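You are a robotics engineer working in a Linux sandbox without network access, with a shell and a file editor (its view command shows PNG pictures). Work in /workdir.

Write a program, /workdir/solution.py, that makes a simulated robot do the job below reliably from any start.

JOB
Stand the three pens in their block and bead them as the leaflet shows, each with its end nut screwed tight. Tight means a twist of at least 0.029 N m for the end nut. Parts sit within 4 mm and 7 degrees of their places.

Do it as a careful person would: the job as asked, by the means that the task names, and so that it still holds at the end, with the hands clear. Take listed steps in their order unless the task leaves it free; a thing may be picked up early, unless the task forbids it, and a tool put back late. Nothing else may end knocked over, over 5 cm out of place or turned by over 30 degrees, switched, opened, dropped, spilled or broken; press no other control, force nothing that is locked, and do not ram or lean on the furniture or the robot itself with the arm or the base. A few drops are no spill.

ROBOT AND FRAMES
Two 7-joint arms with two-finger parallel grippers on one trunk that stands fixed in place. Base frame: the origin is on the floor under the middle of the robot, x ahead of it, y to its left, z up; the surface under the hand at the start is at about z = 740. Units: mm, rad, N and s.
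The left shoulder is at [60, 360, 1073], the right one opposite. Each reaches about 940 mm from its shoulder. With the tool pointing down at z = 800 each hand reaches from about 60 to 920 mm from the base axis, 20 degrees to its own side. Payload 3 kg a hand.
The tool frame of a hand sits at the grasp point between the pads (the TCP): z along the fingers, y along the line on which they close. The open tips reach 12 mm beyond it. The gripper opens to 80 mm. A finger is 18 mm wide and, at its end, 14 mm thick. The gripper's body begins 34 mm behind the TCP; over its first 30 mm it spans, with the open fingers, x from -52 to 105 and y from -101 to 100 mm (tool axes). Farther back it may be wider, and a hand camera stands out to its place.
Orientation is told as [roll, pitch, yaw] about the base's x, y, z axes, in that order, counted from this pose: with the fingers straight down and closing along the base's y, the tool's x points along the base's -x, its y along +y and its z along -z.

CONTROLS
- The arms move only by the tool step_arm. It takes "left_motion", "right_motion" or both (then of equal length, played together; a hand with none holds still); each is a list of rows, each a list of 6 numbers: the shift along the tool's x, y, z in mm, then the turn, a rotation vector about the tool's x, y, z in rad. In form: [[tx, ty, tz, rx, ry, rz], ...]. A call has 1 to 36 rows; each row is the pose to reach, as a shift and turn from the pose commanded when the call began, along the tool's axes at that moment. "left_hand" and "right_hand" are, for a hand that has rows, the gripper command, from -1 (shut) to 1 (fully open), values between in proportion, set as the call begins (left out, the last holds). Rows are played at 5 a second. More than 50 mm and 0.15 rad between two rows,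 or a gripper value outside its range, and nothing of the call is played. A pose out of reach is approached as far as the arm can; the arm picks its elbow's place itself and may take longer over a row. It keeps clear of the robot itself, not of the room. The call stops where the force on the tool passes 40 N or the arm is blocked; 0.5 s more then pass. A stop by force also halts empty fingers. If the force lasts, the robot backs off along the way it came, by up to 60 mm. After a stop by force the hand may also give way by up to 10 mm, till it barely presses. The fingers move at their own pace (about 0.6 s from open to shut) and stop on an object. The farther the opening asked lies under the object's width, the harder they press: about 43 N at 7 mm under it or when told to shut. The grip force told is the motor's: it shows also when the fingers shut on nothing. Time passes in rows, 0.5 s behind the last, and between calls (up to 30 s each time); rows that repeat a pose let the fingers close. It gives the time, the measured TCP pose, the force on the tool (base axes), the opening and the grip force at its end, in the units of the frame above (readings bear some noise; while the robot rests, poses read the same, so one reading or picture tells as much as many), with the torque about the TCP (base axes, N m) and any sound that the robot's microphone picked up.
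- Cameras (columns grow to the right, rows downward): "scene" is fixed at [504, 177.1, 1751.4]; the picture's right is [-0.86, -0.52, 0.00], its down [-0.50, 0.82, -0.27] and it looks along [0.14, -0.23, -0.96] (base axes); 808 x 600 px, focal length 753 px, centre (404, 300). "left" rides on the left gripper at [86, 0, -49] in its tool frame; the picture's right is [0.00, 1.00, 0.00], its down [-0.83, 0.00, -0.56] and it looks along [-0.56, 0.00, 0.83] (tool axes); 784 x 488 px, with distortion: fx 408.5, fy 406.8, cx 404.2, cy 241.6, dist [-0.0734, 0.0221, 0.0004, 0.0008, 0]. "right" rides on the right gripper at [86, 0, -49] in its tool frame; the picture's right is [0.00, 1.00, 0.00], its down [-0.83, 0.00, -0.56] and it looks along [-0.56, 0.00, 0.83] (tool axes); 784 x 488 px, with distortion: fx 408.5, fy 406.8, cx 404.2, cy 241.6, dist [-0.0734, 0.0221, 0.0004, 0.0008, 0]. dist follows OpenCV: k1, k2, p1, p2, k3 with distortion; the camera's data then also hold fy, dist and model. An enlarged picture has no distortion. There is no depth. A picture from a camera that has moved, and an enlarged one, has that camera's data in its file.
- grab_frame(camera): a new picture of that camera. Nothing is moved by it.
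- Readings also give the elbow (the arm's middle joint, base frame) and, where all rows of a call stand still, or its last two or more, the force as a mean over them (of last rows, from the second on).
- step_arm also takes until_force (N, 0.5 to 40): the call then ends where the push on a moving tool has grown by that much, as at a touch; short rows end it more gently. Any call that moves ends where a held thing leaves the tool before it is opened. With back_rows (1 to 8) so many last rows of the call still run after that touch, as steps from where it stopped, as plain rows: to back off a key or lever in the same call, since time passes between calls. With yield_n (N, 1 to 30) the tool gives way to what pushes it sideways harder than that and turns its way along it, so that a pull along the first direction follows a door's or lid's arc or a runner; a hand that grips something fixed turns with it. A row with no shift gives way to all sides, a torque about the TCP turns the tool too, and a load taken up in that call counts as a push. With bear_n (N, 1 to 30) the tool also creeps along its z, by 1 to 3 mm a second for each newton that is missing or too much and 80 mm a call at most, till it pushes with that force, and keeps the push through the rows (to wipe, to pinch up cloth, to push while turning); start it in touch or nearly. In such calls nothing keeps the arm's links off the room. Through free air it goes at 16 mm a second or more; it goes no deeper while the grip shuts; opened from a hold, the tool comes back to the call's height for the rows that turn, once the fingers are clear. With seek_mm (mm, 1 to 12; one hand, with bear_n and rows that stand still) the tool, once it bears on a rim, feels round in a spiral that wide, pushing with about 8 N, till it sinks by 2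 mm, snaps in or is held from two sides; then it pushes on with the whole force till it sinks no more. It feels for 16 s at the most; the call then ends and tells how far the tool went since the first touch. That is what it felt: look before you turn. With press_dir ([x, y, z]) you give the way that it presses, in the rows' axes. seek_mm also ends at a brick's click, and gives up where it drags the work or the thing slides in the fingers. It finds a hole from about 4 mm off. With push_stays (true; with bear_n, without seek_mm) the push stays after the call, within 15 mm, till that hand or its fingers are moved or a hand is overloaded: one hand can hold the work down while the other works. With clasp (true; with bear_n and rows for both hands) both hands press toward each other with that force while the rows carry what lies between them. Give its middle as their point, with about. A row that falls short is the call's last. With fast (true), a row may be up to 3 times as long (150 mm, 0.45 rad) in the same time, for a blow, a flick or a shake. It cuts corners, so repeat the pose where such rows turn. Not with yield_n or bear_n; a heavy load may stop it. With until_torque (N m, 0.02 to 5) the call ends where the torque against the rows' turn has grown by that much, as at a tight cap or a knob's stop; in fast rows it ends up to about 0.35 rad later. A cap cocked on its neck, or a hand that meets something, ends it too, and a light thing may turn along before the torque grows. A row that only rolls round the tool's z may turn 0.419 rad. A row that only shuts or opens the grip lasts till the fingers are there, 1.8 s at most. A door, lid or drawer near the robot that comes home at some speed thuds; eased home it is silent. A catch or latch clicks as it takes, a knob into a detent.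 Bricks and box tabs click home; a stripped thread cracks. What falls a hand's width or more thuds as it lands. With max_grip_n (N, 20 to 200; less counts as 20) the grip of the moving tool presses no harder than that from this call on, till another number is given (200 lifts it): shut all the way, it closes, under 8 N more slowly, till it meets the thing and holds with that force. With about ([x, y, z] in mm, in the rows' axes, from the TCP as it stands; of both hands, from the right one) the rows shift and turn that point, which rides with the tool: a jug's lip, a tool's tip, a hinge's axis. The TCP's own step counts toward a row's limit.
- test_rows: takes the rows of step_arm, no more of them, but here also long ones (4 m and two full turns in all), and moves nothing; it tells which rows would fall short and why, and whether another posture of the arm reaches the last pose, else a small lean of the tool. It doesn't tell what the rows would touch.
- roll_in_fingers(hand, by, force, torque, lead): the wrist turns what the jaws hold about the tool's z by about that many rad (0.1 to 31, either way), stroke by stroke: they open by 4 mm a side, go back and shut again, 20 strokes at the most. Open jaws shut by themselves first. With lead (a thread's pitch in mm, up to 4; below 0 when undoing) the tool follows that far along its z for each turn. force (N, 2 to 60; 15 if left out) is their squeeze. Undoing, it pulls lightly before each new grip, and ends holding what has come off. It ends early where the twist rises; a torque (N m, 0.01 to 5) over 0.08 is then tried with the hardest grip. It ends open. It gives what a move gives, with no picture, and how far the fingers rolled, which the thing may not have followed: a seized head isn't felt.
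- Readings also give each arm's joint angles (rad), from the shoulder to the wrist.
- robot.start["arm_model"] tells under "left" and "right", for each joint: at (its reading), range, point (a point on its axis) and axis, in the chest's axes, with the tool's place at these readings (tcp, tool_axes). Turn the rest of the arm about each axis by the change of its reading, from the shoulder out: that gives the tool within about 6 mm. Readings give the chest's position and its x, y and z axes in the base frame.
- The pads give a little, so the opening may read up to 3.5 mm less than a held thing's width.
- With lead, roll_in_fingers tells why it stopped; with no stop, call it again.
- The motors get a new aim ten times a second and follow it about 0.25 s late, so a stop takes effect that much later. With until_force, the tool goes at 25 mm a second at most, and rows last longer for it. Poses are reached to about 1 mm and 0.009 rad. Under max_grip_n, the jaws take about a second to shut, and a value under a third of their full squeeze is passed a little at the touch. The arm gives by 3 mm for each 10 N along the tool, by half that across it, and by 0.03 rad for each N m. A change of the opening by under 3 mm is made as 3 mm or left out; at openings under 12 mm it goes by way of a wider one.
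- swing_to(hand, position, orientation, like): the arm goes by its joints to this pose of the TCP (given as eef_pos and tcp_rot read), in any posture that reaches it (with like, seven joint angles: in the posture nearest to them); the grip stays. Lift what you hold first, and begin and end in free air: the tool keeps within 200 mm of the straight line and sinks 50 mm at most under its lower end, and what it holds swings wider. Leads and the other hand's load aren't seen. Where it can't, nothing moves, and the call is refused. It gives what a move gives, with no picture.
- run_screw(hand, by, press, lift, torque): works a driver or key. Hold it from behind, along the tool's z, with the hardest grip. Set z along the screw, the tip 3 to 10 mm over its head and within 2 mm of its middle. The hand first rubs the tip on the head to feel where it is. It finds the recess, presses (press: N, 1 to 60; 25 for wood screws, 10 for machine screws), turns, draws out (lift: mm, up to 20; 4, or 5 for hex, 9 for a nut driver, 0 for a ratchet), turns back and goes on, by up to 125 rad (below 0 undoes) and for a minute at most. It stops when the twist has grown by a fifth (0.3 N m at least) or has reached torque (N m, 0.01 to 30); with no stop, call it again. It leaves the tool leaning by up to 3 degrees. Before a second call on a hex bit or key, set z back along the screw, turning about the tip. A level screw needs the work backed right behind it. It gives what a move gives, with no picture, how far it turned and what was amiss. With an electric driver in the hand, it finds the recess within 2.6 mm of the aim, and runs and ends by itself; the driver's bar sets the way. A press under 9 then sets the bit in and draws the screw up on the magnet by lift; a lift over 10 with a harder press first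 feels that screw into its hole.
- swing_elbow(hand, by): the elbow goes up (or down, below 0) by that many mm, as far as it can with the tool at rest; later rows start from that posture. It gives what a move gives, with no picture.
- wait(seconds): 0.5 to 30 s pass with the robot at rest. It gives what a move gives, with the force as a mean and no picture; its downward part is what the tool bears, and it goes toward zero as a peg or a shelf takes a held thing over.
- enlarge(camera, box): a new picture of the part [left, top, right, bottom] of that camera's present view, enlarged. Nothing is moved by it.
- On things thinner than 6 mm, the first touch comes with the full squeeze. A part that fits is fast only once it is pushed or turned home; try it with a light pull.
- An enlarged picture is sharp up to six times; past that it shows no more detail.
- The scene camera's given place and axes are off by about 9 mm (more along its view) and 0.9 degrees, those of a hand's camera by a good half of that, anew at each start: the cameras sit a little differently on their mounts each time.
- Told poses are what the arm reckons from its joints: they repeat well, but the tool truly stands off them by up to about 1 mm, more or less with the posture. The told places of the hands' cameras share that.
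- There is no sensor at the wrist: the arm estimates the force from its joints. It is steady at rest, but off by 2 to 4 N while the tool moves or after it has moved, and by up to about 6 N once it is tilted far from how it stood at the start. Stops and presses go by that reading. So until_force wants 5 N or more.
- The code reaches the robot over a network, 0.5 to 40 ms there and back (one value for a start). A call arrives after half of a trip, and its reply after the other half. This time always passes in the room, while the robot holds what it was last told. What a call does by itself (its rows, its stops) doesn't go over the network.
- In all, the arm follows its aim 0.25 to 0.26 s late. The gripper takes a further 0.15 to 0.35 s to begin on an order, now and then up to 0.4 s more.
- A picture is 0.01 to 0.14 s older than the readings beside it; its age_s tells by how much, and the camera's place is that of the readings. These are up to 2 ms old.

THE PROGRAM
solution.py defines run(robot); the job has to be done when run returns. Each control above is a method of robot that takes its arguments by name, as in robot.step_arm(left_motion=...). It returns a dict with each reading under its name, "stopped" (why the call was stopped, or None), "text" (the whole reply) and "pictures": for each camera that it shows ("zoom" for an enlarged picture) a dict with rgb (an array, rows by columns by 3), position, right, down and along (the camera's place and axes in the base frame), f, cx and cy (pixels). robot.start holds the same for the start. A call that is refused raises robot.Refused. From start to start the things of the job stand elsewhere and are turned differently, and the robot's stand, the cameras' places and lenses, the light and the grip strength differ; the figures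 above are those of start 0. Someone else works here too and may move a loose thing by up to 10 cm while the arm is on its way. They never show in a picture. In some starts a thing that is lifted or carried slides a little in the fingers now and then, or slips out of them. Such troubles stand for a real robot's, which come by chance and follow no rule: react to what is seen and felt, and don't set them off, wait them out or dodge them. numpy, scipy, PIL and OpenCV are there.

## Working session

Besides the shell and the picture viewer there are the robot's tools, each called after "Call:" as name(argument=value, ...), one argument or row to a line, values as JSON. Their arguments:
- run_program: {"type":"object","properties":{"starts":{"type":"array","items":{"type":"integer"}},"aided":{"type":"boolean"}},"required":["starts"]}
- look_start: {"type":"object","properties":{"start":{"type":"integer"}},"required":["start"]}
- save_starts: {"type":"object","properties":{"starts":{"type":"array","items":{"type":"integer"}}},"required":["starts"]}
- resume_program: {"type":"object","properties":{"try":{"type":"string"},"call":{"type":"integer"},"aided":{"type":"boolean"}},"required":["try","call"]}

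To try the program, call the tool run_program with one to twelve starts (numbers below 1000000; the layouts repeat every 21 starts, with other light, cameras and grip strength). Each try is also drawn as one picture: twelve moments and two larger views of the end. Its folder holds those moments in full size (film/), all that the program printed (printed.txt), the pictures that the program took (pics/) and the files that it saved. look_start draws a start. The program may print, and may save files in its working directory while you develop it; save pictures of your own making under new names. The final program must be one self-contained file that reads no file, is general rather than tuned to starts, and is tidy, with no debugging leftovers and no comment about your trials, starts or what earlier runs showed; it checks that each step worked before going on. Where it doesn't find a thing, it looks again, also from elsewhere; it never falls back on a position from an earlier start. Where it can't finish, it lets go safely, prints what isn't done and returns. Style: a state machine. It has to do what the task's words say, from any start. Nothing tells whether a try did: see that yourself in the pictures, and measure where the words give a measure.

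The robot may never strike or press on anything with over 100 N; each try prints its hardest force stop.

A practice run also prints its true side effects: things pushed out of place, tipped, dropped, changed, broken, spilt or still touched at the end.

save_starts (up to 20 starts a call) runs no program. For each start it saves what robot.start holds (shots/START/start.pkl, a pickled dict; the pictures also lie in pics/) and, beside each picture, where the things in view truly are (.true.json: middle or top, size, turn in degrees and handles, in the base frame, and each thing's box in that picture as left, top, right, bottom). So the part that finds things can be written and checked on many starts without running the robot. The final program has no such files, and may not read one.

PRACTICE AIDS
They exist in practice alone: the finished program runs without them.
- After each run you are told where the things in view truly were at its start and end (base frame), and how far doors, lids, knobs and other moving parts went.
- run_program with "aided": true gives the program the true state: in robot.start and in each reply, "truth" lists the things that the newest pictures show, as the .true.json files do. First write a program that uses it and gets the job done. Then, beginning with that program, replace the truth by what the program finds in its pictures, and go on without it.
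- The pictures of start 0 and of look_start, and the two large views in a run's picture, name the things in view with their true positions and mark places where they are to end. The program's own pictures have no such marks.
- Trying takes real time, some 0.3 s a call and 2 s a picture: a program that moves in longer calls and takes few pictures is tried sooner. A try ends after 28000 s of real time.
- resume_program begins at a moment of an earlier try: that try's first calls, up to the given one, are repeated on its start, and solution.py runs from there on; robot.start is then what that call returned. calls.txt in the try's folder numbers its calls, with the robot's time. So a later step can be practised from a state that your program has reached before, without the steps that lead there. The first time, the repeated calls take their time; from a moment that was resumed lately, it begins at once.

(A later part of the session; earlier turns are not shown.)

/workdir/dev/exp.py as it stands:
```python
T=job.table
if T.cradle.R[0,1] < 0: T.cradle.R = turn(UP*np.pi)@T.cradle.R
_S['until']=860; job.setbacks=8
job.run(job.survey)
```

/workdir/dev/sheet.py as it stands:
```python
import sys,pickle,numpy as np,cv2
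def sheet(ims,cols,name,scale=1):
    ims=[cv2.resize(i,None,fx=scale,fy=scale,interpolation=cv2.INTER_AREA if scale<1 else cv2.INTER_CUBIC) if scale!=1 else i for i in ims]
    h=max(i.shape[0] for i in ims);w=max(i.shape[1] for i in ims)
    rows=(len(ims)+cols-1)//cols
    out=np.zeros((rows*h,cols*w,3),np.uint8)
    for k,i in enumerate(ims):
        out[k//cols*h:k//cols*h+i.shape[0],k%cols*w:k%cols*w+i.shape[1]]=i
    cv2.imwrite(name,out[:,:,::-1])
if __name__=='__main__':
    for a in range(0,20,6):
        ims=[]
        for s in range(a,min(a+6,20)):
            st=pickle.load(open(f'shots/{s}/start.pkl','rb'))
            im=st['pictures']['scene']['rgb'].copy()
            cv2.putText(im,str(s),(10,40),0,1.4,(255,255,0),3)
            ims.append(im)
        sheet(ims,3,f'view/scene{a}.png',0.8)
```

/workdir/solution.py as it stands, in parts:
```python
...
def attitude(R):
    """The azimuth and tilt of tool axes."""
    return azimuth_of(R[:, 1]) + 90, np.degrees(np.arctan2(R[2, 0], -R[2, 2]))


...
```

```bash
cd /workdir && sed -n 420,650p src/g_job.py
```

```text
                raise Setback(f"the {thing} is not where it was")
        goal = p - plan.R @ plan.offset
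        arm.go(goal + LIFT * UP, plan.R, rest=1)
        on_board = isinstance(thing, Part) and self.table.floor_under(p) > TABLE
        self.board_seen = self.agreement_of(self.table.board, arm) if on_board else 0
        hindered = arm.move(goal, plan.R, until_force=10) and arm.p[2] > goal[2] + 2.5
        if not hindered:
            arm.settle(goal)
            arm.grip(0, max_grip_n=25 if isinstance(thing, Part) else 200)
        if hindered or not holds(arm, plan.width):
            arm.shunned += [(plan.p, plan.R)] * (thing.kind != "block")
            raise Setback(f"the fingers did not get hold of the {thing}")
        thing.p, thing.moves = p, thing.moves + 1
        self.grasp = arm.load = Grasp(arm, thing, arm.p, arm.R)
        self.grasp.offset[1] = 0
        return self.lift

    def lift(self):
        """Notes how the thing sits in the fingers, lifts it and checks that it alone has come up."""
        grasp, arm, thing = self.grasp, self.grasp.arm, self.grasp.thing
        if grasp.shape:
            slid, _, agreement = self.in_hand(grasp)
            if agreement > AGREEMENT[thing.kind] and thing.kind == "pen":
                grasp.offset += slid
            elif agreement > AGREEMENT[thing.kind] and norm(slid) < 3:
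                grasp.bias = slid
        arm.go(grasp.p + LIFT * UP, pace=4 if self.board_seen else 15, rest=1)
        if self.board_seen > 0.3 and self.agreement_of(self.table.board, arm) < 0.7 * self.board_seen:
            raise Setback(f"the board comes up with the {thing}")
        self.check_hold(grasp)
        return self.purpose

    def set_down(self):
        """Sets the held thing down in a better place and looks how it has come to lie."""
        grasp, thing = self.grasp, self.grasp.thing
        pose = self.table.setting_down(grasp)
        if pose is None:
            raise Setback(f"there is no room for the {thing}")
        self.lower(grasp, *pose)
        if thing.kind == "block":
            thing.p, thing.R = at_height(thing.p, TABLE), turn(UP * np.radians(azimuth_of(thing.R[:, 0])))
            self.measure_block()
        elif thing.kind == "pen":
            centre, thing.p = thing.point(50), None
            self.identify_pen(thing, at_height(centre, TABLE + 10), azimuth_of(thing.axis))
        else:
            spot, thing.p = thing.p, None
            self.identify_parts(spot, [thing], [])
        return self.survey if thing.p is None else self.choose

    def insert(self):
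        """Turns the held pen upright and stands it in its hole; where the tip meets the block, it tries beside."""
        grasp, arm, pen, table = self.grasp, self.grasp.arm, self.grasp.thing, self.table
        approach = table.approach()
        for p, R in table.turning_poses(grasp):
            if arm.is_at(p, arm.R):
                arm.swing(p, R)
            else:
                self.carry(grasp, p, R)
                arm.go(p, R)
        p, R = grasp.pose(table.seat(pen) + (HOLE_DEPTH + 20) * UP - 25 * heading(approach), approach)
        self.carry(grasp, p, R)
        arm.go(p, R, rest=1)
        if self.agreement_of(table.block, arm) < AGREEMENT["block"] - 0.15:
            raise Setback("the block is not where it was")
        mouth = table.seat(pen) + HOLE_DEPTH * UP
        for shift in (0, 0, 5, -5):
            self.check_hold(grasp)
            arm.go(*grasp.pose(mouth + 20 * UP, approach))
            p, R = grasp.pose(mouth + 4 * UP + shift * heading(approach), approach)
            arm.go(p, R)
            arm.settle(p)
            if arm.move(p - (4 + INSERT_DEPTH) * UP, R, until_force=7, pace=4) and grasp.place[2] < mouth[2] - 6:
                if arm.move(p - (4 + INSERT_DEPTH) * UP, R, until_force=6, pace=3):     # the barrel rests on the rim
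                    arm.play(np.zeros((3, 6)), bear_n=9, seek_mm=2, press_dir=(-UP @ arm.R).tolist())
            if mouth[2] - grasp.place[2] > INSERT_DEPTH - 6:
                break
            arm.go(at_height(arm.p, p[2] + 16), pace=8, rest=1)
        else:
            raise Setback(f"the {pen} does not go into its hole")
        pen.p = None
        arm.grip(grasp.opening)
        arm.move(arm.p + 12 * UP)
        self.let_go(arm)
        views = arm.stereo(at_height(arm.p, mouth[2] + 66), arm.R, NARROW_BASE, None)
        self.fit_block(views)
        pen.placed = has_colour(views, table.seat(pen) + 63 * UP, pen.colour) and self.sight(pen, views, 0, 2)
        if not pen.placed:
            raise Setback(f"the {pen} does not stand in its hole")
        print(f"The {pen} stands.")
        return self.choose

    def thread(self):
        """Takes the held bead or nut over its pen's rod, lowers it along the rod and lets it go."""
        grasp, arm, part = self.grasp, self.grasp.arm, self.grasp.thing
        pen, layer, half = part.pen, part.layer, HALF_HEIGHT[part.kind]
        for attempt in range(3):
            azimuth = self.table.threading_azimuth(grasp)
            if azimuth is None or abs(grasp.upright_tilt) > 45:
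                return self.set_down
            p, R = grasp.viewing_pose(self.table.seat(pen), azimuth)
            self.carry(grasp, p - NARROW_BASE * R[:, 1], R)
            span = self.table.seat(pen) + np.outer((SEATS[layer] - 30, PEN_LENGTH), UP)
            if not self.sight(pen, arm.stereo(p, R, NARROW_BASE, span, 14), layer, 2):
                raise Setback(f"the rod of the {pen} is not where it was")
            self.check_hold(grasp)
            arm.go(*grasp.pose(pen.point(PEN_LENGTH + half + 14), azimuth))
            p, R = grasp.pose(pen.point(PEN_LENGTH + half + 3), azimuth)
            arm.go(p, R)
            arm.settle(p)
            end, _ = grasp.pose(pen.point(part.release), azimuth)
            stopped = arm.move(end, R, until_force=7, pace=1.5 if part.kind == "nut" else 4)
            if not stopped or grasp.place[2] - pen.point(PEN_LENGTH)[2] < (7 if part.kind == "nut" else -5):
                break
            lowest = arm.p
            arm.go(lowest + 12 * UP, rest=1)
            if layer and not self.shows_on(pen, layer - 1, [arm.look(pen.point(SEATS[layer - 1]), 22)]):
                arm.go(lowest + UP, pace=3)         # the pen came along, so the part is on its rod after all
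                break
            arm.go(p + 15 * UP)
        else:
            raise Setback(f"the {part} does not go onto the rod")
        part.p = None
        self.let_go(arm)
        part.placed = self.shows_on(pen, layer, [arm.look(pen.point(SEATS[layer]), 22)])
        if not part.placed:
            raise Setback(f"the {part} does not show on the {pen}")
        print(f"The {part} is on the {pen}.")
        return self.choose

    def hold_pen(self):
        """The left hand grips a pen's barrel from the side and sets it upright."""
        pen, left = self.table.next_to_tighten(), self.left
        p, R = self.table.holding_pose(pen)
        standby = p - STANDBY * R[:, 2] + 25 * UP
        if not is_level(left.R):
            self.use(left).travel(standby - 30 * R[:, 1], R)
        left.grip(30)
        if not self.sight(pen, left.stereo(standby, R, 30, self.table.seat(pen) + np.outer((40, 160), UP)), 4, 5):
            raise Setback(f"the {pen} is not where it was")
        lean, pivot = pointing(pen.axis), pen.point(HOLE_DEPTH - 10)
        upright = pivot + p - self.table.seat(pen) - (HOLE_DEPTH - 10) * UP
        leaning = pivot + lean @ (upright - pivot)
        left.go(leaning - 40 * R[:, 2], lean @ R)
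        left.go(leaning, lean @ R, pace=10)
        left.settle(leaning)
        left.grip(0, max_grip_n=25)
        self.check_width(left, pen, WIDTH["pen"])
        left.go(upright, R, pace=1, rest=1)
        return self.tighten

    def tighten(self):
        """The right hand runs the nut down in long strokes, then turns it till the twist is reached."""
        pen, right = self.table.next_to_tighten(), self.right
        nut = self.table.seat(pen) + SEATS[3] * UP
        R = tool(azimuth_of(nut - right.shoulder))
        p = nut + 46 * UP + 25 * R[:, 1]
        right.grip(22)
        right.travel(p + NARROW_BASE * R[:, 1], R)
        nut, _, agreement = locate(SHAPES["nut"], right.stereo(p, R, -NARROW_BASE, nut, 20), nut, [np.eye(3)],
                                   (7, 7, 3), [2, 2, 1.5, 0, 0, 0])
        if agreement < AGREEMENT["nut"] - 0.05:
            raise Setback(f"the nut does not show on the {pen}")
        right.go(nut + 40 * UP, R)
        right.roll(STROKE_START - right.joints[6])
        level = tool(attitude(right.R)[0])
        right.go(nut + 6.5 * UP, level, pace=10)
        right.settle(nut + 6.5 * UP)
        for stroke in range(STROKES):
            right.grip(0, max_grip_n=20)
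            self.check_width(right, pen.parts[3], WIDTH["nut"])
            if stroke == 0:
                right.play([[0, 0, 1, 0, 0, 0]])
            right.roll(STROKE)
            right.grip(22)
            right.roll(-STROKE if stroke < STROKES - 1 else -STROKE / 2)
        for _ in range(8):
            reply = right.read(self.robot.roll_in_fingers(hand="right", by=6.3, force=15, torque=TWIST, lead=PITCH))
            if "twist" in (reply["stopped"] or "") and reply["fingers rolled"] < 0.5:
                break
        else:
            raise Setback(f"the nut on the {pen} does not get tight")
        pen.tight = True
        print(f"The nut on the {pen} is tight.")
        right.go(at_height(right.p, SWING_Z - 20))
        self.let_go(self.left)
        return self.choose

    def check_all(self):
        """Looks at each pen once more."""
        for pen in self.table.pens:
            self.review(pen)
        if not all(part.placed for part in self.table.parts):
            raise Setback("not all of the parts show on the pens")
        return self.finish

    def recover(self):
        """Frees the hands and has the table surveyed again."""
        for arm in (self.right, self.left):
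            self.put_back(arm)
            self.let_go(arm)
            arm.park()
        return self.survey

    def finish(self):
        """Takes the hands clear and tells what is not done."""
        steps = (self.put_back, self.put_down, self.let_go, Arm.park)
        for arm, step in itertools.product((self.right, self.left), steps):
            try:
                step(arm)
            except (Setback, self.robot.Refused) as trouble:
                print(f"While leaving: {trouble}")
        undone = []
        for pen in self.table.pens:
            lacking = ", ".join(str(part) for part in pen.parts if not part.placed)
            if not pen.placed or lacking or not pen.tight:
                fault = "does not stand" if not pen.placed else f"lacks its {lacking}" if lacking else "has a loose nut"
                undone.append(f"the {pen} {fault}")
        print("Not done: " + "; ".join(undone) if undone else "The three pens are beaded and their nuts are tight.")


def run(robot):
    job = Job(robot)
    job.run(job.survey)
```

```bash
cd /workdir && cat src/b_arm.py; cat dev/lg.py; cat dev/st.py
```

```text
# -------------------------------------------------------------------------------------------------- arms

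LEVEL = tool(180)                                   # the orientation that reads as [0, 0, 0]
UPPER_ARM = np.array([82.5, 0.0, 316.0])            # link vectors: shoulder to elbow, elbow to wrist, wrist to TCP
FOREARM = np.array([-82.5, 0.0, 384.0])
WRIST_TO_TCP = np.array([-88.0, 0.0, 207.0])
CAMERA_PLACE = np.array([86.0, 0.0, -49.0])         # nominal camera mount in the tool frame
CAMERA_AXES = unit(np.array([[0, 1, 0], [-0.827, 0, -0.562], [-0.562, 0, 0.827]])).T
MOUNT_SPREAD = np.array([6, 6, 10, 0.015, 0.015, 0.015, 0.005])
SAFE_Z, SWING_Z = 935.0, 1020.0                     # TCP heights for straight moves and for swings over the pens


class Arm:
    """One arm: its latest readings, its postures and its moves."""

    def __init__(self, robot, side):
        model = robot.start["arm_model"][side]
        self.robot, self.side = robot, side
        self.sign = 1 if side == "left" else -1
        self.limits = np.array(model["range"])
        self.shoulder = np.add(robot.start["chest position"], model["point"][0])
        self.home = np.array([480.0, self.sign * 480.0, 1050.0])
        self.mount = np.zeros(7)                    # true camera against the told one: shift, turn and focal length
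        self.gains = np.ones(3)                     # its camera's colour balance
        self.calibrated = False
        self.load = None                            # the Grasp with which it carries something
        self.shunned = []                           # poses that it failed to get to
        self.read(robot.start)

    def read(self, reply):
        self.p = np.array(reply[self.side + "_eef_pos"])
        self.R = Rotation.from_euler("xyz", reply[self.side + "_tcp_rot"]).as_matrix() @ LEVEL
        self.joints = np.array(reply[self.side + "_joint angles"])
        self.width = reply[self.side + "_gripper_width"]
        return reply

    def postures(self, p, R):
        """All postures for a tool pose: rows of seven joint angles, the elbow and the wrist."""
        q7 = np.linspace(*self.limits[6], 160)
        r6 = R @ spin(2, self.sign * q7)
        wrist = p - r6 @ WRIST_TO_TCP
        span = wrist - self.shoulder
        upper, fore = norm(UPPER_ARM), norm(FOREARM)
        cosine = (norm(span) ** 2 - upper ** 2 - fore ** 2) / (2 * upper * fore)
        q4 = np.arccos(UPPER_ARM @ FOREARM / upper / fore) + np.arccos(np.clip(cosine, -1, 1))
        span4 = spin(1, -q4) @ UPPER_ARM + FOREARM
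        span6 = np.einsum("nji,nj->ni", r6, span)
        ratio = span4[:, 2] / np.hypot(span6[:, 0], span6[:, 2])
        solvable = (np.abs(cosine) < 1) & (np.abs(ratio) < 1)
        found = []
        for flip in (1, -1):
            q6 = np.arctan2(-span6[:, 0], span6[:, 2]) + flip * np.arccos(np.clip(ratio, -1, 1))
            q6 = (q6 + np.pi / 2) % (2 * np.pi) - np.pi / 2
            span5 = np.einsum("nij,nj->ni", spin(1, q6), span6)
            q5 = np.arctan2(-span5[:, 1] * span4[:, 0], span5[:, 0] * span4[:, 0])
            r3 = r6 @ spin(1, -q6) @ spin(2, -q5) @ spin(1, -q4)
            for lean in (1, -1):
                q1 = np.arctan2(lean * r3[:, 1, 2], lean * r3[:, 0, 2])
                q2 = lean * np.arccos(np.clip(r3[:, 2, 2], -1, 1))
                q3 = np.arctan2(lean * r3[:, 2, 1], -lean * r3[:, 2, 0])
                mirror = -self.sign
                found.append(np.c_[mirror * q1, q2, mirror * q3, q4, mirror * q5, q6, q7,
                                   self.shoulder + r3 @ UPPER_ARM, wrist][solvable])
        return np.vstack(found)

    def posture(self, p, R, stretched=False):
        """The easiest posture for a tool pose and its strain, or None. Stretched, the elbow may be almost straight."""
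        rows = self.postures(p, R)
        least_bend, most_droop = (0.42, 110) if stretched else (0.56, 30)
        room = np.minimum(rows[:, :7] - self.limits[:, 0], self.limits[:, 1] - rows[:, :7])
        room[:, 3] = np.minimum(room[:, 3], rows[:, 3] - least_bend)
        usable = (room.min(axis=1) > 0.08) & (rows[:, 9] > self.shoulder[2] - most_droop)
        usable &= (np.abs(rows[:, 4]) < 1.9) | is_level(R)      # the wrist flips over only for a level hand
        if not usable.any():
            return None, np.inf
        rows, room = rows[usable], room[usable]
        strain = rows[:, 2] ** 2 + 0.3 * rows[:, 4] ** 2 + (0.1 / room).sum(axis=1)
        return rows[strain.argmin()], strain.min()

    def links(self, p, R, posture):
        """The middle lines of the arm's thick parts, from the hand's flange to the elbow."""
        axes = R @ turn([0, 0, self.sign * posture[6]]) @ turn([0, -posture[5], 0])
        wrist, along, bulge = posture[10:13], axes[:, 2], -self.sign * 75 * axes[:, 1]
        flange = p - WRIST_TO_TCP[2] * R[:, 2]
        return [(p - 150 * R[:, 2], flange), (flange, wrist), (wrist, wrist - FOREARM[2] * along),
                (wrist, wrist + bulge), (wrist + bulge, wrist - 250 * along)]

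    def play(self, rows, opening=None, **options):
        options[self.side + "_motion"] = np.asarray(rows, float).tolist()
        if opening is not None:
            options[self.side + "_hand"] = float(np.clip(opening / 40 - 1, -1, 1))
        return self.read(self.robot.step_arm(**options))["stopped"]

    def move(self, p, R=None, pace=40.0, rest=0, **options):
        """Straight move to a pose, at so many mm a row. Returns why it was stopped, or None."""
        while True:
            way = np.r_[self.R.T @ (p - self.p), np.zeros(3) if R is None else turn_between(self.R, R)]
            count = int(max(norm(way[:3]) / pace, norm(way[3:]) / 0.14)) + 1
            shares = np.r_[np.arange(1, count + 1) / count, np.ones(rest)]
            stopped = self.play(np.outer(shares[:36], way), **options)
            if stopped or len(shares) <= 36:
                return stopped

    def is_at(self, p, R):
        return norm(self.p - p) < 4 and norm(turn_between(self.R, R)) < 0.04

    def go(self, p, R=None, **options):
        """A move through free air, which has to arrive."""
        R = self.R if R is None else R
        stopped = self.move(p, R, **options)
        if not stopped and not self.is_at(p, R):
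            stopped = self.move(p, R, rest=2)
        if stopped or not self.is_at(p, R):
            self.shunned += [] if stopped and self.load else [(p, R)]
            raise Setback(f"the {self.side} arm did not get to {np.round(p)}: {stopped or 'it fell short'}")

    def settle(self, p):
        """Takes out what is left of the position error."""
        for tolerance in (0.3, 0.5, 0.9):
            if norm(self.p - p) > tolerance:
                self.go(p, rest=1)

    def grip(self, opening, **options):
        if abs(self.width - opening) > 3:
            self.play(np.zeros((2, 6)), opening, **options)

    def roll(self, angle):
        """Turns the tool about its own z."""
        count = int(abs(angle) / 0.41) + 1
        if self.play(np.outer(np.arange(1, count + 1) / count, [0, 0, 0, 0, 0, angle])):
            raise Setback(f"the {self.side} wrist was stopped in its turn")

    def aloft(self, p, R, back=0):
        """A position at swinging height where the elbow is well bent: over p or nearer to the shoulder."""
        for nearer in range(back, back + 200, 15):
            high = at_height(p - nearer * heading(azimuth_of(p - self.shoulder)), max(p[2], SWING_Z))
            posture = self.posture(high, R)[0]
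            if posture is not None and posture[3] > 1.1:
                return high
        return at_height(p, max(p[2], SWING_Z))

    def swing(self, p, R):
        """Goes to a pose by the joints. Returns False where the robot finds no way."""
        posture = self.posture(p, R)[0]
        if posture is None:
            return False
        angles = Rotation.from_matrix(R @ LEVEL.T).as_euler("xyz")
        try:
            reply = self.read(self.robot.swing_to(hand=self.side, position=p.tolist(), orientation=angles.tolist(),
                                                  like=posture[:7].tolist()))
        except self.robot.Refused:
            return False
        if reply["stopped"]:
            raise Setback(f"the {self.side} arm was stopped in its swing: {reply['stopped']}")
        return True

    def rise(self):
        if self.p[2] < SAFE_Z - 2:
            self.go(at_height(self.p, SAFE_Z))

    def travel(self, p, R):
        """Goes up, swings by the joints and comes down on a pose."""
        goal = self.posture(p, R)[0]
        if goal is None:
            raise Setback(f"the {self.side} arm can't reach {np.round(p)}")
        self.rise()
        if np.abs(goal[:7] - self.joints).max() > 0.7:
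            if self.p[2] < SWING_Z - 5:
                self.go(self.aloft(self.p, self.R))
            if not any(self.swing(self.aloft(p, R, back), R) for back in (0, 70)):
                halfway = np.array([560.0, self.sign * 200.0, SWING_Z + 30])
                self.swing(halfway, self.R)
                if not any(self.swing(place, R) for place in (halfway, self.home)):
                    raise Setback(f"the {self.side} arm finds no way to {np.round(p)}")
                self.swing(self.aloft(p, R, 30), R)
        if p[2] < SAFE_Z and norm(self.p[:2] - p[:2]) + 100 * norm(turn_between(self.R, R)) > 6:
            self.go(at_height(p, SAFE_Z), R)
        self.go(p, R, rest=1)

    def courses(self, p, R):
        """Lists of poses that lead to a pose, turning on the way, last or first, the way the wrist has room for."""
        start, goal = at_height(self.p, p[2]), self.posture(p, R)[0]
        (azimuth, tilt), (last_azimuth, last_tilt) = attitude(self.R), attitude(R)
        about = azimuth_of(p - self.shoulder) - azimuth_of(start - self.shoulder)
        about += 0 if goal is None else self.sign * np.degrees(goal[6] - self.joints[6])
        about += wrapped(last_azimuth - azimuth - about)
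        shares = np.linspace(0, 1, int(abs(about) / 70) + 2)
        turns = [tool(azimuth + share * about, tilt + share * (last_tilt - tilt)) for share in shares]
        yield [(start + share * (p - start), Q) for share, Q in zip(shares, turns)]
        yield [(start, turns[0])] + [(p, Q) for Q in turns]
        yield [(start, Q) for Q in turns] + [(p, R)]

    def park(self):
        if norm(self.p - self.home) > 20:
            self.travel(self.home, LEVEL)

    def aim(self, target, R, distance):
        """TCP position from which the camera looks straight at a target."""
        return target - R @ (CAMERA_PLACE + distance * CAMERA_AXES[:, 2])

    def look(self, points=None, margin=12.0):
        """An undistorted picture: the whole view, or enlarged around some points."""
        size = np.array(self.robot.start["pictures"][self.side]["rgb"].shape[1::-1])
        low, high = np.zeros(2), size
        if points is not None:
            lens = self.robot.start["pictures"][self.side]
            seen = (np.atleast_2d(points) - self.p - self.R @ (CAMERA_PLACE + CAMERA_AXES @ self.mount[:3]))
            seen = seen @ self.R @ CAMERA_AXES @ turn(self.mount[3:6])
            depth = np.maximum(seen[:, 2:], 20)
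            slope = seen[:, :2] / depth
            slope *= 1 + lens["dist"][0] * np.minimum(norm(slope)[:, None], 1.2) ** 2
            corners = np.r_[slope - margin / depth, slope + margin / depth] * lens["f"] + [lens["cx"], lens["cy"]]
            half = size / 2 * np.clip((np.ptp(corners, axis=0) / size).max(), 1 / 6, 1)
            middle = np.clip((corners.min(axis=0) + corners.max(axis=0)) / 2, half, size - half)
            low, high = middle - half, middle + half
        reply = self.robot.enlarge(camera=self.side, box=[int(v) for v in (*low, *high)])
        return View(reply["pictures"]["zoom"], self)

    def stereo(self, p, R, baseline, points, margin=12.0):
        """Two pictures of some points, from both sides of a pose."""
        views = []
        for side in (-1, 1):
            if norm(self.p - p - side * baseline * R[:, 1]) > 3:
                self.go(p + side * baseline * R[:, 1], R, rest=1)
            views.append(self.look(points, margin))
        return views
#!/usr/bin/env python3
import sys,re,glob
# lg.py run_start from to [regex]
d=glob.glob('/workdir/runs/'+sys.argv[1].replace('_','_start'))[0]
lo,hi=int(sys.argv[2]),int(sys.argv[3]); rx=sys.argv[4] if len(sys.argv)>4 else ''
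on=False
for l in open(d+'/dev_log.txt'):
    m=re.match(r'\[(\d+) ',l)
    if m: on=lo<=int(m[1])<=hi
    if on and re.search(rx,l):
        l=re.sub(r'\s+',' ',l).replace('[ ','[').replace(' ]',']').replace('-0. ','0 ').replace('. ',' ').replace('.]',']').replace('axis [0 0 100]','up').replace(' bead','').replace('moved','mv').replace('agree ','').replace('locate','loc').replace('recognise','rec').replace(' tilt',' t')
        print(l[:int(sys.argv[5]) if len(sys.argv)>5 else 200])
# load a saved state offline
import sys,gzip,pickle,glob; sys.path.insert(0,'/workdir/dev')
from rv import *
class FR:
    class Refused(Exception): pass
def load(path):
    rb=FR()
    class U(pickle.Unpickler):
        def persistent_load(s,k): return rb if k=='robot' else None if k=='view' else globals()[k]
    job,small=U(gzip.open(path)).load(); rb.start=small
    for t in [job.table.block] + job.table.pens + job.table.parts: vars(t).setdefault('fumbles', 0); vars(t).setdefault('leeway', 0); vars(t).setdefault('stuck', False)
    return job
def state(run,n):
    fs=sorted(glob.glob(f'/workdir/runs/{run}/states/*.pkl'),key=lambda f:(int(os.path.basename(f).split('_')[0]),os.path.getmtime(f)))
    f=[f for f in fs if int(os.path.basename(f).split('_')[0])<=n][-1]; print(os.path.basename(f)); return load(f)
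```

```bash
cd /workdir && cat runs/048_start107/printed.txt | cut -c1-220 | head -40; python3 dev/lg.py 048_107 0 2000 'STATE|state|Setback|>>' 160 | head -5; head -c 1500 runs/048_start107/dev_log.txt; ls runs/048_start107/states | sort -n | tr '\n' ' '
```

```text
The black pen stands.
Setback in insert: the block is not where it was
The pink pen stands.
Setback in fetch: the right arm did not get to [ 631. -131.  786.]: stopped in row 2 (right hand): the force on the tool passed its limit at 40 N (the readings are from after the stop); the commanded pose is now the meas
Setback in fetch: the left arm did not get to [ 630. -131.  786.]: it fell short
The teal pen stands.
The white round bead is on the pink pen.
The blue barrel bead is on the teal pen.
The orange round bead is on the black pen.
Setback in choose: there is no way to take hold of the next thing
Setback in choose: there is no way to take hold of the next thing
Setback in choose: there is no way to take hold of the next thing
Setback in choose: there is no way to take hold of the next thing
Setback in choose: there is no way to take hold of the next thing
Setback in choose: there is no way to take hold of the next thing
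Setback in choose: there is no way to take hold of the next thing
Setback in choose: there is no way to take hold of the next thing
Setback in choose: there is no way to take hold of the next thing
Setback in choose: there is no way to take hold of the next thing
Not done: the pink pen lacks its red diamond bead, yellow round bead, steel nut; the teal pen lacks its white diamond bead, green round bead, steel nut; the black pen lacks its purple barrel bead, pink diamond bead, stee
[0 0s] survey 
[15 17s] find_fixtures 
[15 17s] calibrate 
[49 66s]   fit 8 [740.3  59.9 740.2] moved [-3.7 -4.1  0.2] az -90.0 share 0.79 [-7.3  3.9 -0.4  6.4  1.6 -9.9 -4.7]
[88 118s]   fit 8 [ 756.6 -213.7  739.5] moved [-1.4  0.3 -0.5] az -87.7 share 0.85 [ 1.4 -0.7 -3.3  3.9  0.5  6.2 -2.5]
[88 118s] find_fixtures 
[88 118s] find_pens 
[88 118s]   fit 6 [ 756.3 -213.8  740. ] moved [-1.7  0.2  0. ] az -87.5 share 0.79 
[88 118s]   fit 6 [687.5 349.5 740. ] moved [-0.5 -0.5  0. ] az -85.4 share 0.80 
[97 134s]   fit 2 [740.5  60.  740.1] moved [ 0.5 -1.   0.1] az -90.0 share 0.74 
[97 134s]   locate 2 [740.5  60.  763.3] moved [-5.5  2.   0.1] axis [ -0.   0. 100.] agree 0.97 | pen block err [ 0.5 -0.   0.3] tilt 0
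[101 139s]   locate 2 [715.  351.8 760.5] moved [-0.5 -1.8  6.4] axis [99.7  8.1  0.2] agree 0.76 | pink pen err [-0.  -0.2  1.5] tilt 90
[101 139s]   locate 2 [671.4 348.3 760. ] moved [ 2.8 -2.1  6.8] axis [-99.7  -8.1  -1.2] agree 0.37 | pink pen err [-43.6  -3.7   1. ] tilt 90
[105 144s]   locate 2 [718.6 300.8 760.5] moved [-0.8 -0.7  6.3] axis [99.7  8.   0.3] agree 0.77 | teal pen err [-1.4 -0.2  1.5] tilt 90
[105 144s]   locate 2 [675.3 297.3 759.7] moved [ 2.8 -1.2  6.7] axis [-99.7  -7.9  -1.4] agree 0.38 | teal pen err [-44.7  -3.7   0.7] tilt 90
[109 148s]   locate 2 [710.9 401.8 759.6] moved [-0.5 -1.8  5.4] axis [99.7  8.   0.3] agree 0.68 | black pen err [-1.1 -0.2  0.6] tilt 90
[109 148s]   locate 2 [661.6 397.6 759.6] moved [-3.  -2.5  3.5] axi0_survey.pkl 193_choose.pkl 193_fetch.pkl 202_lift.pkl 205_set_down.pkl 216_choose.pkl 216_fetch.pkl 229_lift.pkl 233_set_down.pkl 245_choose.pkl 245_fetch.pkl 254_lift.pkl 255_set_down.pkl 267_choose.pkl 267_fetch.pkl 281_lift.pkl 284_set_down.pkl 296_choose.pkl 296_fetch.pkl 309_lift.pkl 312_insert.pkl 334_choose.pkl 334_fetch.pkl 342_lift.pkl 345_insert.pkl 355_recover.pkl 363_survey.pkl 435_choose.pkl 435_fetch.pkl 448_lift.pkl 451_set_down.pkl 467_choose.pkl 467_fetch.pkl 478_lift.pkl 481_set_down.pkl 496_choose.pkl 496_fetch.pkl 505_lift.pkl 508_insert.pkl 532_choose.pkl 532_fetch.pkl 541_lift.pkl 542_set_down.pkl 554_choose.pkl 554_fetch.pkl 565_lift.pkl 568_set_down.pkl 581_choose.pkl 581_fetch.pkl 586_recover.pkl 592_survey.pkl 644_choose.pkl 644_fetch.pkl 654_recover.pkl 660_survey.pkl 711_choose.pkl 711_fetch.pkl 725_lift.pkl 728_insert.pkl 755_choose.pkl 755_fetch.pkl 769_lift.pkl 772_thread.pkl 786_choose.pkl 786_fetch.pkl 794_lift.pkl 797_thread.pkl 814_choose.pkl 814_fetch.pkl 823_lift.pkl 826_thread.pkl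 843_choose.pkl 843_recover.pkl 848_survey.pkl 884_choose.pkl 884_recover.pkl 887_survey.pkl 921_choose.pkl 921_recover.pkl 924_survey.pkl 958_choose.pkl 958_recover.pkl 961_survey.pkl 995_choose.pkl 995_recover.pkl 998_survey.pkl 1032_choose.pkl 1032_recover.pkl 1035_survey.pkl 1069_choose.pkl 1069_recover.pkl 1072_survey.pkl 1106_choose.pkl 1106_recover.pkl 1109_survey.pkl 1143_choose.pkl 1143_recover.pkl 1146_survey.pkl 1180_choose.pkl 1180_finish.pkl 
```

```bash
cd /workdir && cat dev/z_dev.py
```

```text
# ======================= development harness (not part of the final program)
import pickle as _pk, time as _time, traceback as _tb
np.set_printoptions(precision=1, suppress=True, linewidth=200)
_LOG = open('dev_log.txt', 'w'); _S = dict(t=0.0, n=0, truth={}, pics=[])
def _log(*a):
    print(f"[{_S['n']} {_S['t']:.0f}s]", *a, file=_LOG); _LOG.flush()
class _Robot:
    def __init__(s, r): s.r = r; s.start = r.start; s.Refused = r.Refused
    def __getattr__(s, k):
        f = getattr(s.r, k)
        def call(**kw):
            _S['n'] += 1
            try: r = f(**kw)
            except s.Refused as e: _log('  REFUSED', k, e, np.array(kw.get('position', 0))); raise
            _S['t'] = r.get('time', _S['t']); _S['text'] = r['text']
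            for l in r['text'].split('\n'):
                if 'out of reach' in l or 'slid' in l or 'slip' in l: _log('  NOTE', l[:220])
            if r.get('stopped'): _log('  STOP', k, str(r['stopped']).replace('the force on the tool changed by as much as was asked; the commanded pose now lies on the row', 'until_force')[:150].split("'s line")[0], np.array(r['left_eef_pos' if 'left_motion' in kw else 'right_eef_pos']))
            for l in r['text'].split('\n'):
                if 'sound' in l.lower() or 'heard' in l.lower(): _log('  SOUND', l[:150])
            if 'seek_mm' in kw: _log('  seek', [l for l in r['text'].split('\n') if not l.startswith(('left_', 'right_', 'chest', 'time'))], np.array(r['left_eef_pos']))
            if _S.get('verbose') and k == 'step_arm': _log('  at', *[np.array(r[a + b]) for a in ('left', 'right') for b in ('_eef_pos', '_ft_force')])
            if kw.get('max_grip_n'): _log('  grip', r[('left' if 'left_motion' in kw else 'right') + '_gripper_width']) if kw['max_grip_n'] > 20 else 0
            if k == 'roll_in_fingers': _log('  roll', r.get('fingers rolled'), r.get('strokes'), np.array(r['right_eef_pos']))
            if r.get('truth'): _S['truth'] = r['truth']
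            return r
        return call
def _near(p):
    T = _S['truth']
    if not T: return ''
    t = min(T, key=lambda t: norm(np.subtract(t['centre'], p)))
    return f"| {t['name']} err {p - t['centre']} tilt {t['tilt']}"
_locate, _recognise, _fit, _look = locate, recognise, fit, Arm.look
def locate(shape, views, p, *a):
    q, R, g = _locate(shape, views, p, *a); m = q + R @ shape.middle
    _log('  locate', len(views), m, 'moved', q - p, 'axis', (R[:, 2] * 100), 'agree %.2f' % g, _near(m)); return q, R, g
def recognise(kind, views, p):
    q, R, g = _recognise(kind, views, p)
    _log('  recognise', kind, q, 'moved', q - p, 'axis', R[:, 2] * 100, 'agree %.2f' % g, _near(q)); return q, R, g
def fit(shape, views, p, R, *a, **k):
    q, Q, g = _fit(shape, views, p, R, *a, **k)
    if shape in (SHAPES['block'], SHAPES['board'], SHAPES['cradle']): _log('  fit', len(views), q, 'moved', q - p, 'az %.1f share %.2f' % (azimuth_of(Q[:, 0]), g), views[0].arm.mount * [1, 1, 1, 1e3, 1e3, 1e3, 1e3] if k else '')
    return q, Q, g
_ba = Job.agreement_of
def _ba2(self, thing, arm):
    g = _ba(self, thing, arm); _log('  %s %.2f' % (thing.kind, g)); return g
Job.agreement_of = _ba2
def _look2(self, *a):
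    v = _look(self, *a); _S['pics'].append(dict(n=_S['n'], side=self.side, p=v.p, R=v.R, told=v.told, f=v.told_f, centre=v.centre, opening=v.opening, mount=self.mount.copy(), gains=self.gains.copy())); return v
Arm.look = _look2
_move = Arm.move
def _move2(self, p, R=None, *a, **k):
    p0 = self.p; s = _move(self, p, R, *a, **k)
    if not s and norm(self.p - p) > 3: _log('  off', self.side, p, 'by', self.p - p, 'way', p - p0, k, 'q4 %.2f' % self.joints[3], [l for l in _S['text'].split('\n') if l.startswith(self.side + '_ft_force')])
    return s
Arm.move = _move2
import os as _os, gzip as _gz
class _P(_pk.Pickler):
    def persistent_id(s, o):
        if isinstance(o, type) and globals().get(o.__name__) is o and o.__name__ in ('Job', 'Arm', 'Table', 'Thing', 'Part', 'Pen', 'Grasp'): return o.__name__
        if isinstance(o, _Robot): return 'robot'
        if isinstance(o, View): return 'view'
class _U(_pk.Unpickler):
    def persistent_load(s, k): return _S['robot'] if k == 'robot' else None if k == 'view' else globals()[k]
def _dump(job, name):
    _os.makedirs('states', exist_ok=True)
    st = job.robot.start; small = {k: st[k] for k in ('arm_model', 'chest position')}
    small['pictures'] = {k: dict(v, rgb=np.zeros(v['rgb'].shape[:2] + (0,))) for k, v in st['pictures'].items()}
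    with _gz.open('states/%d_%s.pkl' % (_S['n'], name), 'wb', 1) as fh: _P(fh).dump((job, small))
def _wrap(name):
    f = getattr(Job, name)
    def g(self):
        if name not in ('find_fixtures', 'find_pens', 'find_parts', 'calibrate'): _dump(self, name)
        t0 = _time.process_time(); gr = self.grasp
        if _S.get('until') and _S['n'] > _S['until']: raise RuntimeError('enough')
        _log(name, f"{gr.thing} {gr.arm.side} {gr.p} {np.array(attitude(gr.R))} off {gr.offset}" if name in ('fetch', 'thread', 'insert', 'set_down') else '')
        try: return f(self)
        except (Setback, self.robot.Refused) as e: _log('SETBACK', str(e)[:200]); raise
        finally:
            if _time.process_time() - t0 > 8: _log('  cpu %.0f' % (_time.process_time() - t0))
            if _time.process_time() > 1200: raise RuntimeError('too slow')
            _pk.dump(_S['pics'], open('pics.pkl', 'wb'))
            if name == 'find_parts':
                T = self.table
                _pk.dump(dict(things=[(t.p, t.R, t.placed) for t in [T.block, T.board, T.cradle] + T.pens + T.parts], inside=T.inside, leaflet=T.leaflet), open('table%d.pkl' % self.setbacks, 'wb'))
    g.__name__ = name; setattr(Job, name, g)
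for _n in 'survey find_fixtures calibrate find_pens find_parts choose prise fetch lift set_down insert thread hold_pen tighten check_all recover finish'.split(): _wrap(_n)
def _resume(robot, path):
    _S['robot'] = rb = _Robot(robot); job, small = _U(_gz.open(path)).load()
    rb.start = dict(robot.start); rb.start.update(small); base = _os.path.basename(path)[:-4].split('_', 1)
    for a in job.arms: a.read(robot.start)
    _S['n'] = int(base[0]); job.setbacks = MOST_SETBACKS - 2
    fresh = Job(rb)
    for g in (job.grasp, job.left.load, job.right.load):
        if g and not hasattr(g, 'width'): g.width = WIDTH[g.thing.kind]
    for t in [job.table.block] + job.table.pens + job.table.parts: vars(t).setdefault('fumbles', 0); vars(t).setdefault('leeway', 0); vars(t).setdefault('stuck', False)
    for new, old in ((fresh, job), (fresh.table, job.table), (fresh.left, job.left), (fresh.right, job.right)):
        for k, v in vars(new).items():
            if not hasattr(old, k): setattr(old, k, v)
    return job, getattr(job, base[1])
def run(robot):
    try:
        if robot.start['time'] < 1: job = Job(_Robot(robot)); job.run(job.survey)
        else:
            w = open('/workdir/dev/resume.txt').read().split() + ['0']
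            job, state = _resume(robot, w[0])
            if w[1] == 'exp': exec(open('/workdir/dev/exp.py').read(), dict(globals(), job=job))
            else: _S['until'] = int(w[1]); job.run(state)
    except Exception: _log(_tb.format_exc()); print(_tb.format_exc()[-150:])
```

```bash
cd /workdir && python3 dev/lg.py 048_107 190 730 '^\[\d+ \d+s\] (fetch|set_down|insert|SETB|  STOP|  off|  NOTE|  SOUND|  block|  fit 2)|pen block' 190
```

```text
[193 249s] fetch green round right [661.1 -34.7 755.1] [210 -12] off [0.6 0 5.3] 
[205 264s] set_down green round right [661 -35.1 755.1] [210.3 -12] off [0.5 0 5.2] 
[216 277s] fetch steel nut right [801 -265.7 764.3] [-84.9 45] off [-3.9 0 9.5] 
[233 297s] set_down steel nut right [800.6 -265.2 764.9] [-84.9 44.8] off [-4.1 0 10.1] 
[245 313s] fetch pen block left [740.5 60 776.1] [90 0] off [0 0 36] 
[250 323s] loc 1 [740.1 60.2 763.3] mv [-0.4 0.2 -0] up 0.94 | pen block err [0.1 0.2 0.3] t 0 
[255 331s] set_down pen block left [739.4 60.3 775.8] [90.2 0] off [-0.1 0 35.7] 
[267 345s] fit 2 [684 38.1 740.1] mv [0.2 -0.1 0.1] az -82.0 share 0.69 
[267 345s] loc 2 [684 38.1 763.3] mv [0.2 -0.1 0.1] up 0.97 | pen block err [0 0.1 0.3] t 0 
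[267 345s] fetch yellow round right [841.5 -3.9 756.1] [30 24] off [-1.2 0 5.8] 
[284 370s] set_down yellow round right [841 -3.8 755.5] [29.6 24.3] off [-0.7 0 5.3] 
[296 389s] fetch black pen left [694.7 400.4 761.6] [4.6 -11.8] off [-55.5 0 13.8] 
[312 414s] insert black pen left [695.1 400.3 760.9] [4.6 -11.7] off [-55.4 -0.3 12.9] 
[321 429s] block 0.91 
[325 433s] STOP step_arm stopped in row 8 (left hand): until_force [692.2 -32.1 828.9] 
[326 434s] STOP step_arm stopped in row 3 (left hand): until_force [692.1 -32.1 828.9] 
[327 446s] STOP step_arm stopped in row 3 (left hand): it sank and bears again, or is held from two sides; the commanded pose is now the measured one [692 -31.2 806] 
[334 451s] fit 2 [683.8 38.6 739.7] mv [-0.2 0.5 -0.4] az -82.0 share 0.76 
[334 451s] loc 2 [683.8 38.6 762.9] mv [-0.2 0.5 -0.4] up 0.90 | pen block err [0.8 0.6 -0.1] t 0 
[334 451s] fetch teal pen left [702.3 299.5 761.6] [4.6 -11.8] off [-55.6 0 13] 
[345 467s] insert teal pen left [703.8 299.9 761.6] [4.5 -12.2] off [-55.9 -0.2 14.2] 
[353 483s] off left [657.2 34.7 863.4] by [2.1 -1.1 14.5] way [-0.2 0 -21.9] {'rest': 1} q4 2.00 ['left_ft_force: [-2.1, 3.6, 30.2]'] 
[355 484s] block 0.01 
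[355 484s] SETBACK the block is not where it was 
[359 490s] off left [583.1 23 864.1] by [-1.6 3 -13.5] way [-74.3 -10.2 0] {'pace': 20} q4 2.17 ['left_ft_force: [1.5, 1.6, 0.8]'] 
[385 526s] fit 2 [665.8 -77.6 739.6] mv [0.8 -0.6 -0.4] az -77.6 share 0.68 
[385 526s] loc 2 [665.8 -77.6 762.8] mv [-2.2 2.4 -0.4] up 0.85 | pen block err [1.8 0.4 -0.2] t 0 
[435 586s] fetch white diamond right [827.8 -74.4 755.1] [150 -12] off [0.6 0 5.3] 
[451 606s] set_down white diamond right [827.5 -75 755.1] [150.1 -12] off [0.8 0 5.1] 
[467 628s] fetch purple barrel right [601.7 -21 755.1] [195 -12] off [0.5 0 5.2] 
[481 648s] set_down purple barrel right [601.5 -20.8 755.6] [195.1 -12.4] off [0.7 0 5.6] 
[496 670s] fetch pink pen left [698.4 350.6 761.6] [4.7 -12.1] off [-55.6 0 13.1] 
[508 688s] insert pink pen left [699.3 351.3 761.7] [4.4 -11.9] off [-55.6 0 13.4] 
[517 702s] block 0.76 
[523 707s] STOP step_arm stopped in row 7 (left hand): until_force [649.2 -9.7 828.7] 
[524 708s] STOP step_arm stopped in row 2 (left hand): until_force [649.1 -9.7 828.5] 
[527 728s] off left [648.6 -9.8 818.2] by [0.7 3.2 -3.8] way [0 0 12] {} q4 1.82 ['left_ft_force: [0.9, 1.2, 0.5]'] 
[532 732s] fit 2 [665.5 -78.3 740] mv [-0.3 -0.6 0.3] az -77.8 share 0.76 
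[532 732s] loc 2 [665.5 -78.3 763.2] mv [-0.3 -0.6 0.3] up 0.81 | pen block err [0.5 -0.3 0.2] t 0 
[532 732s] fetch teal pen left [545.6 42.8 753.8] [177.5 1.7] off [-138.1 0 6.8] 
[542 749s] set_down teal pen left [542.3 43.3 754] [177.5 1.4] off [-138.2 0 7.7] 
[554 763s] fetch white round right [616.7 -181.8 755.1] [195 -12] off [0.5 0 5.2] 
[568 780s] set_down white round right [616.5 -182.5 755.1] [195 -11.7] off [0.2 0 5.1] 
[581 797s] fetch red diamond right [631.6 -130.9 756.1] [180 -24] off [1.4 0 6.5] 
[586 806s] STOP step_arm stopped in row 2 (right hand): the force on the tool passed its limit at 40 N (the readings are from after the stop); the commanded pose is now the me [631.6 -131.1 
[586 806s] SETBACK the right arm did not get to [631 -131 786]: stopped in row 2 (right hand): the force on the tool passed its limit at 40 N (the readings are from after the stop); the comm
[614 843s] fit 2 [667.9 -74.9 739.5] mv [0.9 1.1 -0.5] az -78.6 share 0.65 
[614 843s] loc 2 [667.9 -74.9 762.7] mv [-2.1 1.1 -0.5] up 0.83 | pen block err [1.9 0.1 -0.3] t 0 
[644 880s] fetch red diamond left [631.7 -131 756.1] [180 -24] off [1.4 0 6.4] 
[653 898s] off left [630.4 -131.1 786.2] by [-0.1 -0.4 8.7] way [-2 0.2 -25.2] {'rest': 1} q4 1.54 ['left_ft_force: [-1.5, 2.5, 16.5]'] 
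[654 899s] off left [630.4 -131.1 786.2] by [0.2 -0.8 8.5] way [0.1 0.4 -8.7] {'rest': 2} q4 1.52 ['left_ft_force: [-4.5, 7.6, 31.4]'] 
[654 899s] SETBACK the left arm did not get to [630 -131 786]: it fell short 
[656 903s] off left [629.5 -132.8 940] by [2.7 6.2 -17.4] way [0 0 145.2] {'rest': 1} q4 1.60 ['left_ft_force: [0.8, 1.4, 1.6]'] 
[681 937s] fit 2 [668.1 -74.2 739.5] mv [1.1 -1.2 -0.5] az -78.6 share 0.60 
[681 937s] loc 2 [668.1 -74.2 762.7] mv [-1.9 1.8 -0.5] up 0.83 | pen block err [2.1 0.8 -0.3] t 0 
[711 972s] fetch teal pen left [749.2 139.3 753.9] [178.3 2.4] off [-57.2 0 9] 
[728 996s] insert teal pen left [749.6 139.4 754.2] [178.5 2.3] off [-53.5 -0.5 6.1] 
```

```bash
cd /workdir && cat dev/rv.py | head -80; sed -n 580,592p runs/048_start107/calls.txt | cut -c1-260
```

```text
# views of a run
import sys,pickle,glob,os,numpy as np,cv2
sys.path.insert(0,'/workdir/dev')
from sheet import sheet
for f in sorted(glob.glob('/workdir/src/[a-y]_*.py')): exec(compile(open(f).read(),f,'exec'))
np.set_printoptions(precision=2, suppress=True, linewidth=170)
class FA: pass
class Run:
    def __init__(s,name):
        s.d=glob.glob('/workdir/runs/'+name+'*')[0] if not os.path.isdir('/workdir/runs/'+name) else '/workdir/runs/'+name
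        s.P=pickle.load(open(s.d+'/pics.pkl','rb'))
        s.files=sorted(glob.glob(s.d+'/pics/*_zoom.png'),key=lambda f:int(os.path.basename(f).split('_')[0]))
        s.files=s.files[1:] if s.P[0]["n"]>100 and len(s.files)==len(s.P)+1 else s.files
    def view(s,i):
        d=s.P[i]; v=View.__new__(View); a=FA(); a.mount=d['mount'].copy(); a.gains=d['gains']; a.side=d['side']
        v.arm=a; v.rgb=cv2.imread(s.files[i])[:,:,::-1].copy(); v.told_f=d['f']; v.centre=d['centre']; v.size=np.array(v.rgb.shape[1::-1])
        v.told=d['told']; v.p=d['p']; v.R=d['R']; v.opening=d['opening']; v.images={}; v.fields={}; v.n=d['n']; v.i=i
        return v
    def at(s,n,k=1):
        """the last k views up to call n"""
        idx=[i for i,d in enumerate(s.P) if d['n']<=n][-k:]
        return [s.view(i) for i in idx]
def draw(v,shape,p,R,im=None,col=(0,255,0)):
    im=v.rgb.copy() if im is None else im
    X,n=shape.outline(v,p,R)
    for u in v.project(X): cv2.circle(im,(int(round(u[0]*8)),int(round(u[1]*8))),8,col,-1,cv2.LINE_AA,3)
    return im
def show(ims,cols=2,sc=0.5,name='a'): sheet(ims,cols,f'/workdir/view/{name}.png',sc)
if __name__=='__main__':
    r=Run(sys.argv[1]); ims=[]
    for a in sys.argv[4:]:
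        n,k=(a.split(':')+['1'])[:2]
        for v in r.at(int(n),int(k)):
            im=v.rgb.copy(); cv2.putText(im,str(v.n),(5,25),0,0.9,(255,255,0),2); ims.append(im)
    show(ims,int(sys.argv[2]),float(sys.argv[3]))
580 797.4 s step_arm
581 797.4 s enlarge
582 801.5 s step_arm
583 803.1 s step_arm
584 804.6 s step_arm
585 804.6 s enlarge
586 805.6 s step_arm
587 806.9 s step_arm
588 808.4 s step_arm
589 809.6 s step_arm
590 811.5 s swing_to
591 812.5 s step_arm
592 813.8 s step_arm
```

```bash
cd /workdir && python3 dev/lg.py 048_107 342 365 '' 230; sed -n 345,360p runs/048_start107/calls.txt | tr '\n' ';'; python3 dev/rv.py 048_start107 3 0.55 334 344 355 385:2 585; ls runs/048_start107 runs/048_start107/film
```

```text
[342 466s] grip 9.8 
[342 466s] lift 
[343 466s] loc 1 [737 302.8 759.8] mv [-0.4 0.2 -0.1] axis [99.7 8 -0.3] 0.77 | teal pen err [17 1.8 -0.2] t 90 
[345 467s] loc 1 [737.3 302.3 789.3] mv [0.1 0 2.3] axis [99.7 8 -2.3] 0.71 | teal pen err [17.3 1.3 0.3] t 90 
[345 467s] insert teal pen left [703.8 299.9 761.6] [4.5 -12.2] off [-55.9 -0.2 14.2] 
[353 483s] off left [657.2 34.7 863.4] by [2.1 -1.1 14.5] way [-0.2 0 -21.9] {'rest': 1} q4 2.00 ['left_ft_force: [-2.1, 3.6, 30.2]'] 
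[355 484s] block 0.01 
[355 484s] SETBACK the block is not where it was 
[355 484s] recover 
[359 490s] off left [583.1 23 864.1] by [-1.6 3 -13.5] way [-74.3 -10.2 0] {'pace': 20} q4 2.17 ['left_ft_force: [1.5, 1.6, 0.8]'] 
[363 496s] survey 
345 466.9 s enlarge;346 467.8 s step_arm;347 470.3 s step_arm;348 471.4 s step_arm;349 473.5 s swing_to;350 476.1 s swing_to;351 476.9 s step_arm;352 481.8 s step_arm;353 482.7 s step_arm;354 483.9 s step_arm;355 483.9 s enlarge;356 485.2 s step_arm;357 486.3 s step_arm;358 488.6 s step_arm;359 489.9 s step_arm;360 491.0 s step_arm;runs/048_start107:
calls.txt
dev_log.txt
film
film.png
pics
pics.pkl
printed.txt
solution.py
states
table0.pkl
table1.pkl
table10.pkl
table11.pkl
table12.pkl
table2.pkl
table3.pkl
table4.pkl
table5.pkl
table6.pkl
table7.pkl
table8.pkl
table9.pkl

runs/048_start107/film:
00_0s.png
01_49s.png
02_101s.png
03_147s.png
04_232s.png
05_359s.png
06_550s.png
07_726s.png
08_898s.png
09_1050s.png
10_1297s.png
11_1581s.png
```

View /workdir/view/a.png

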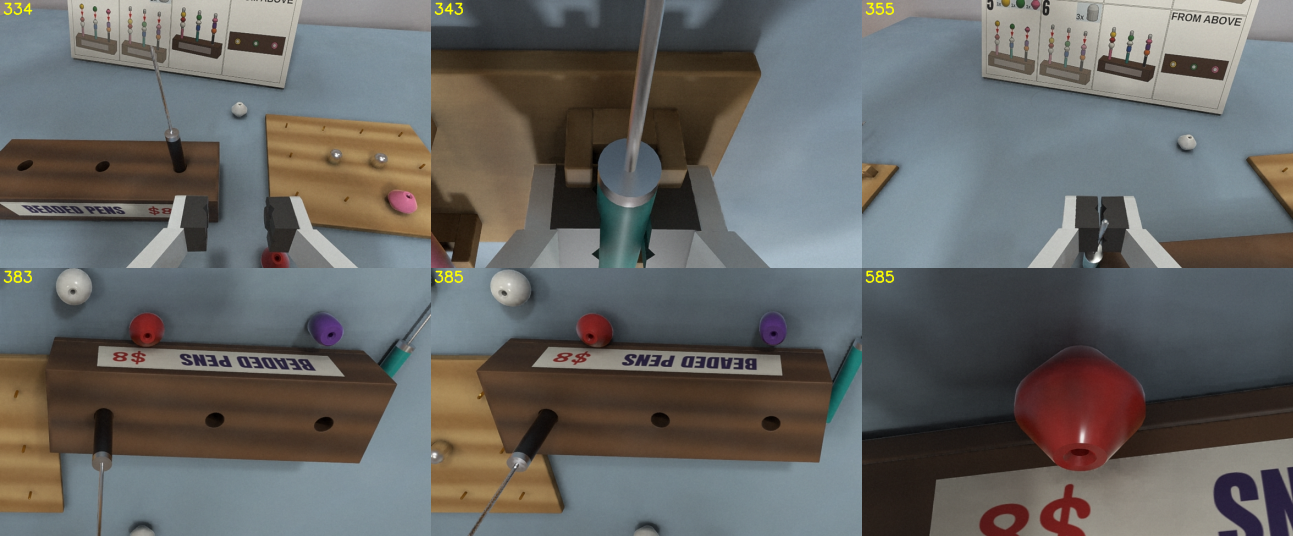

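```bash
cd /workdir && cp solution.py /tmp/solution_048.py && cat > dev/exp.py <<'E'
print('width', job.left.width, job.left.p, attitude(job.left.R))
print(job.robot.r.start['text'][:900])
E
echo "/workdir/runs/048_start107/states/345_insert.pkl exp" > dev/resume.txt
```

```text
(no output)
```

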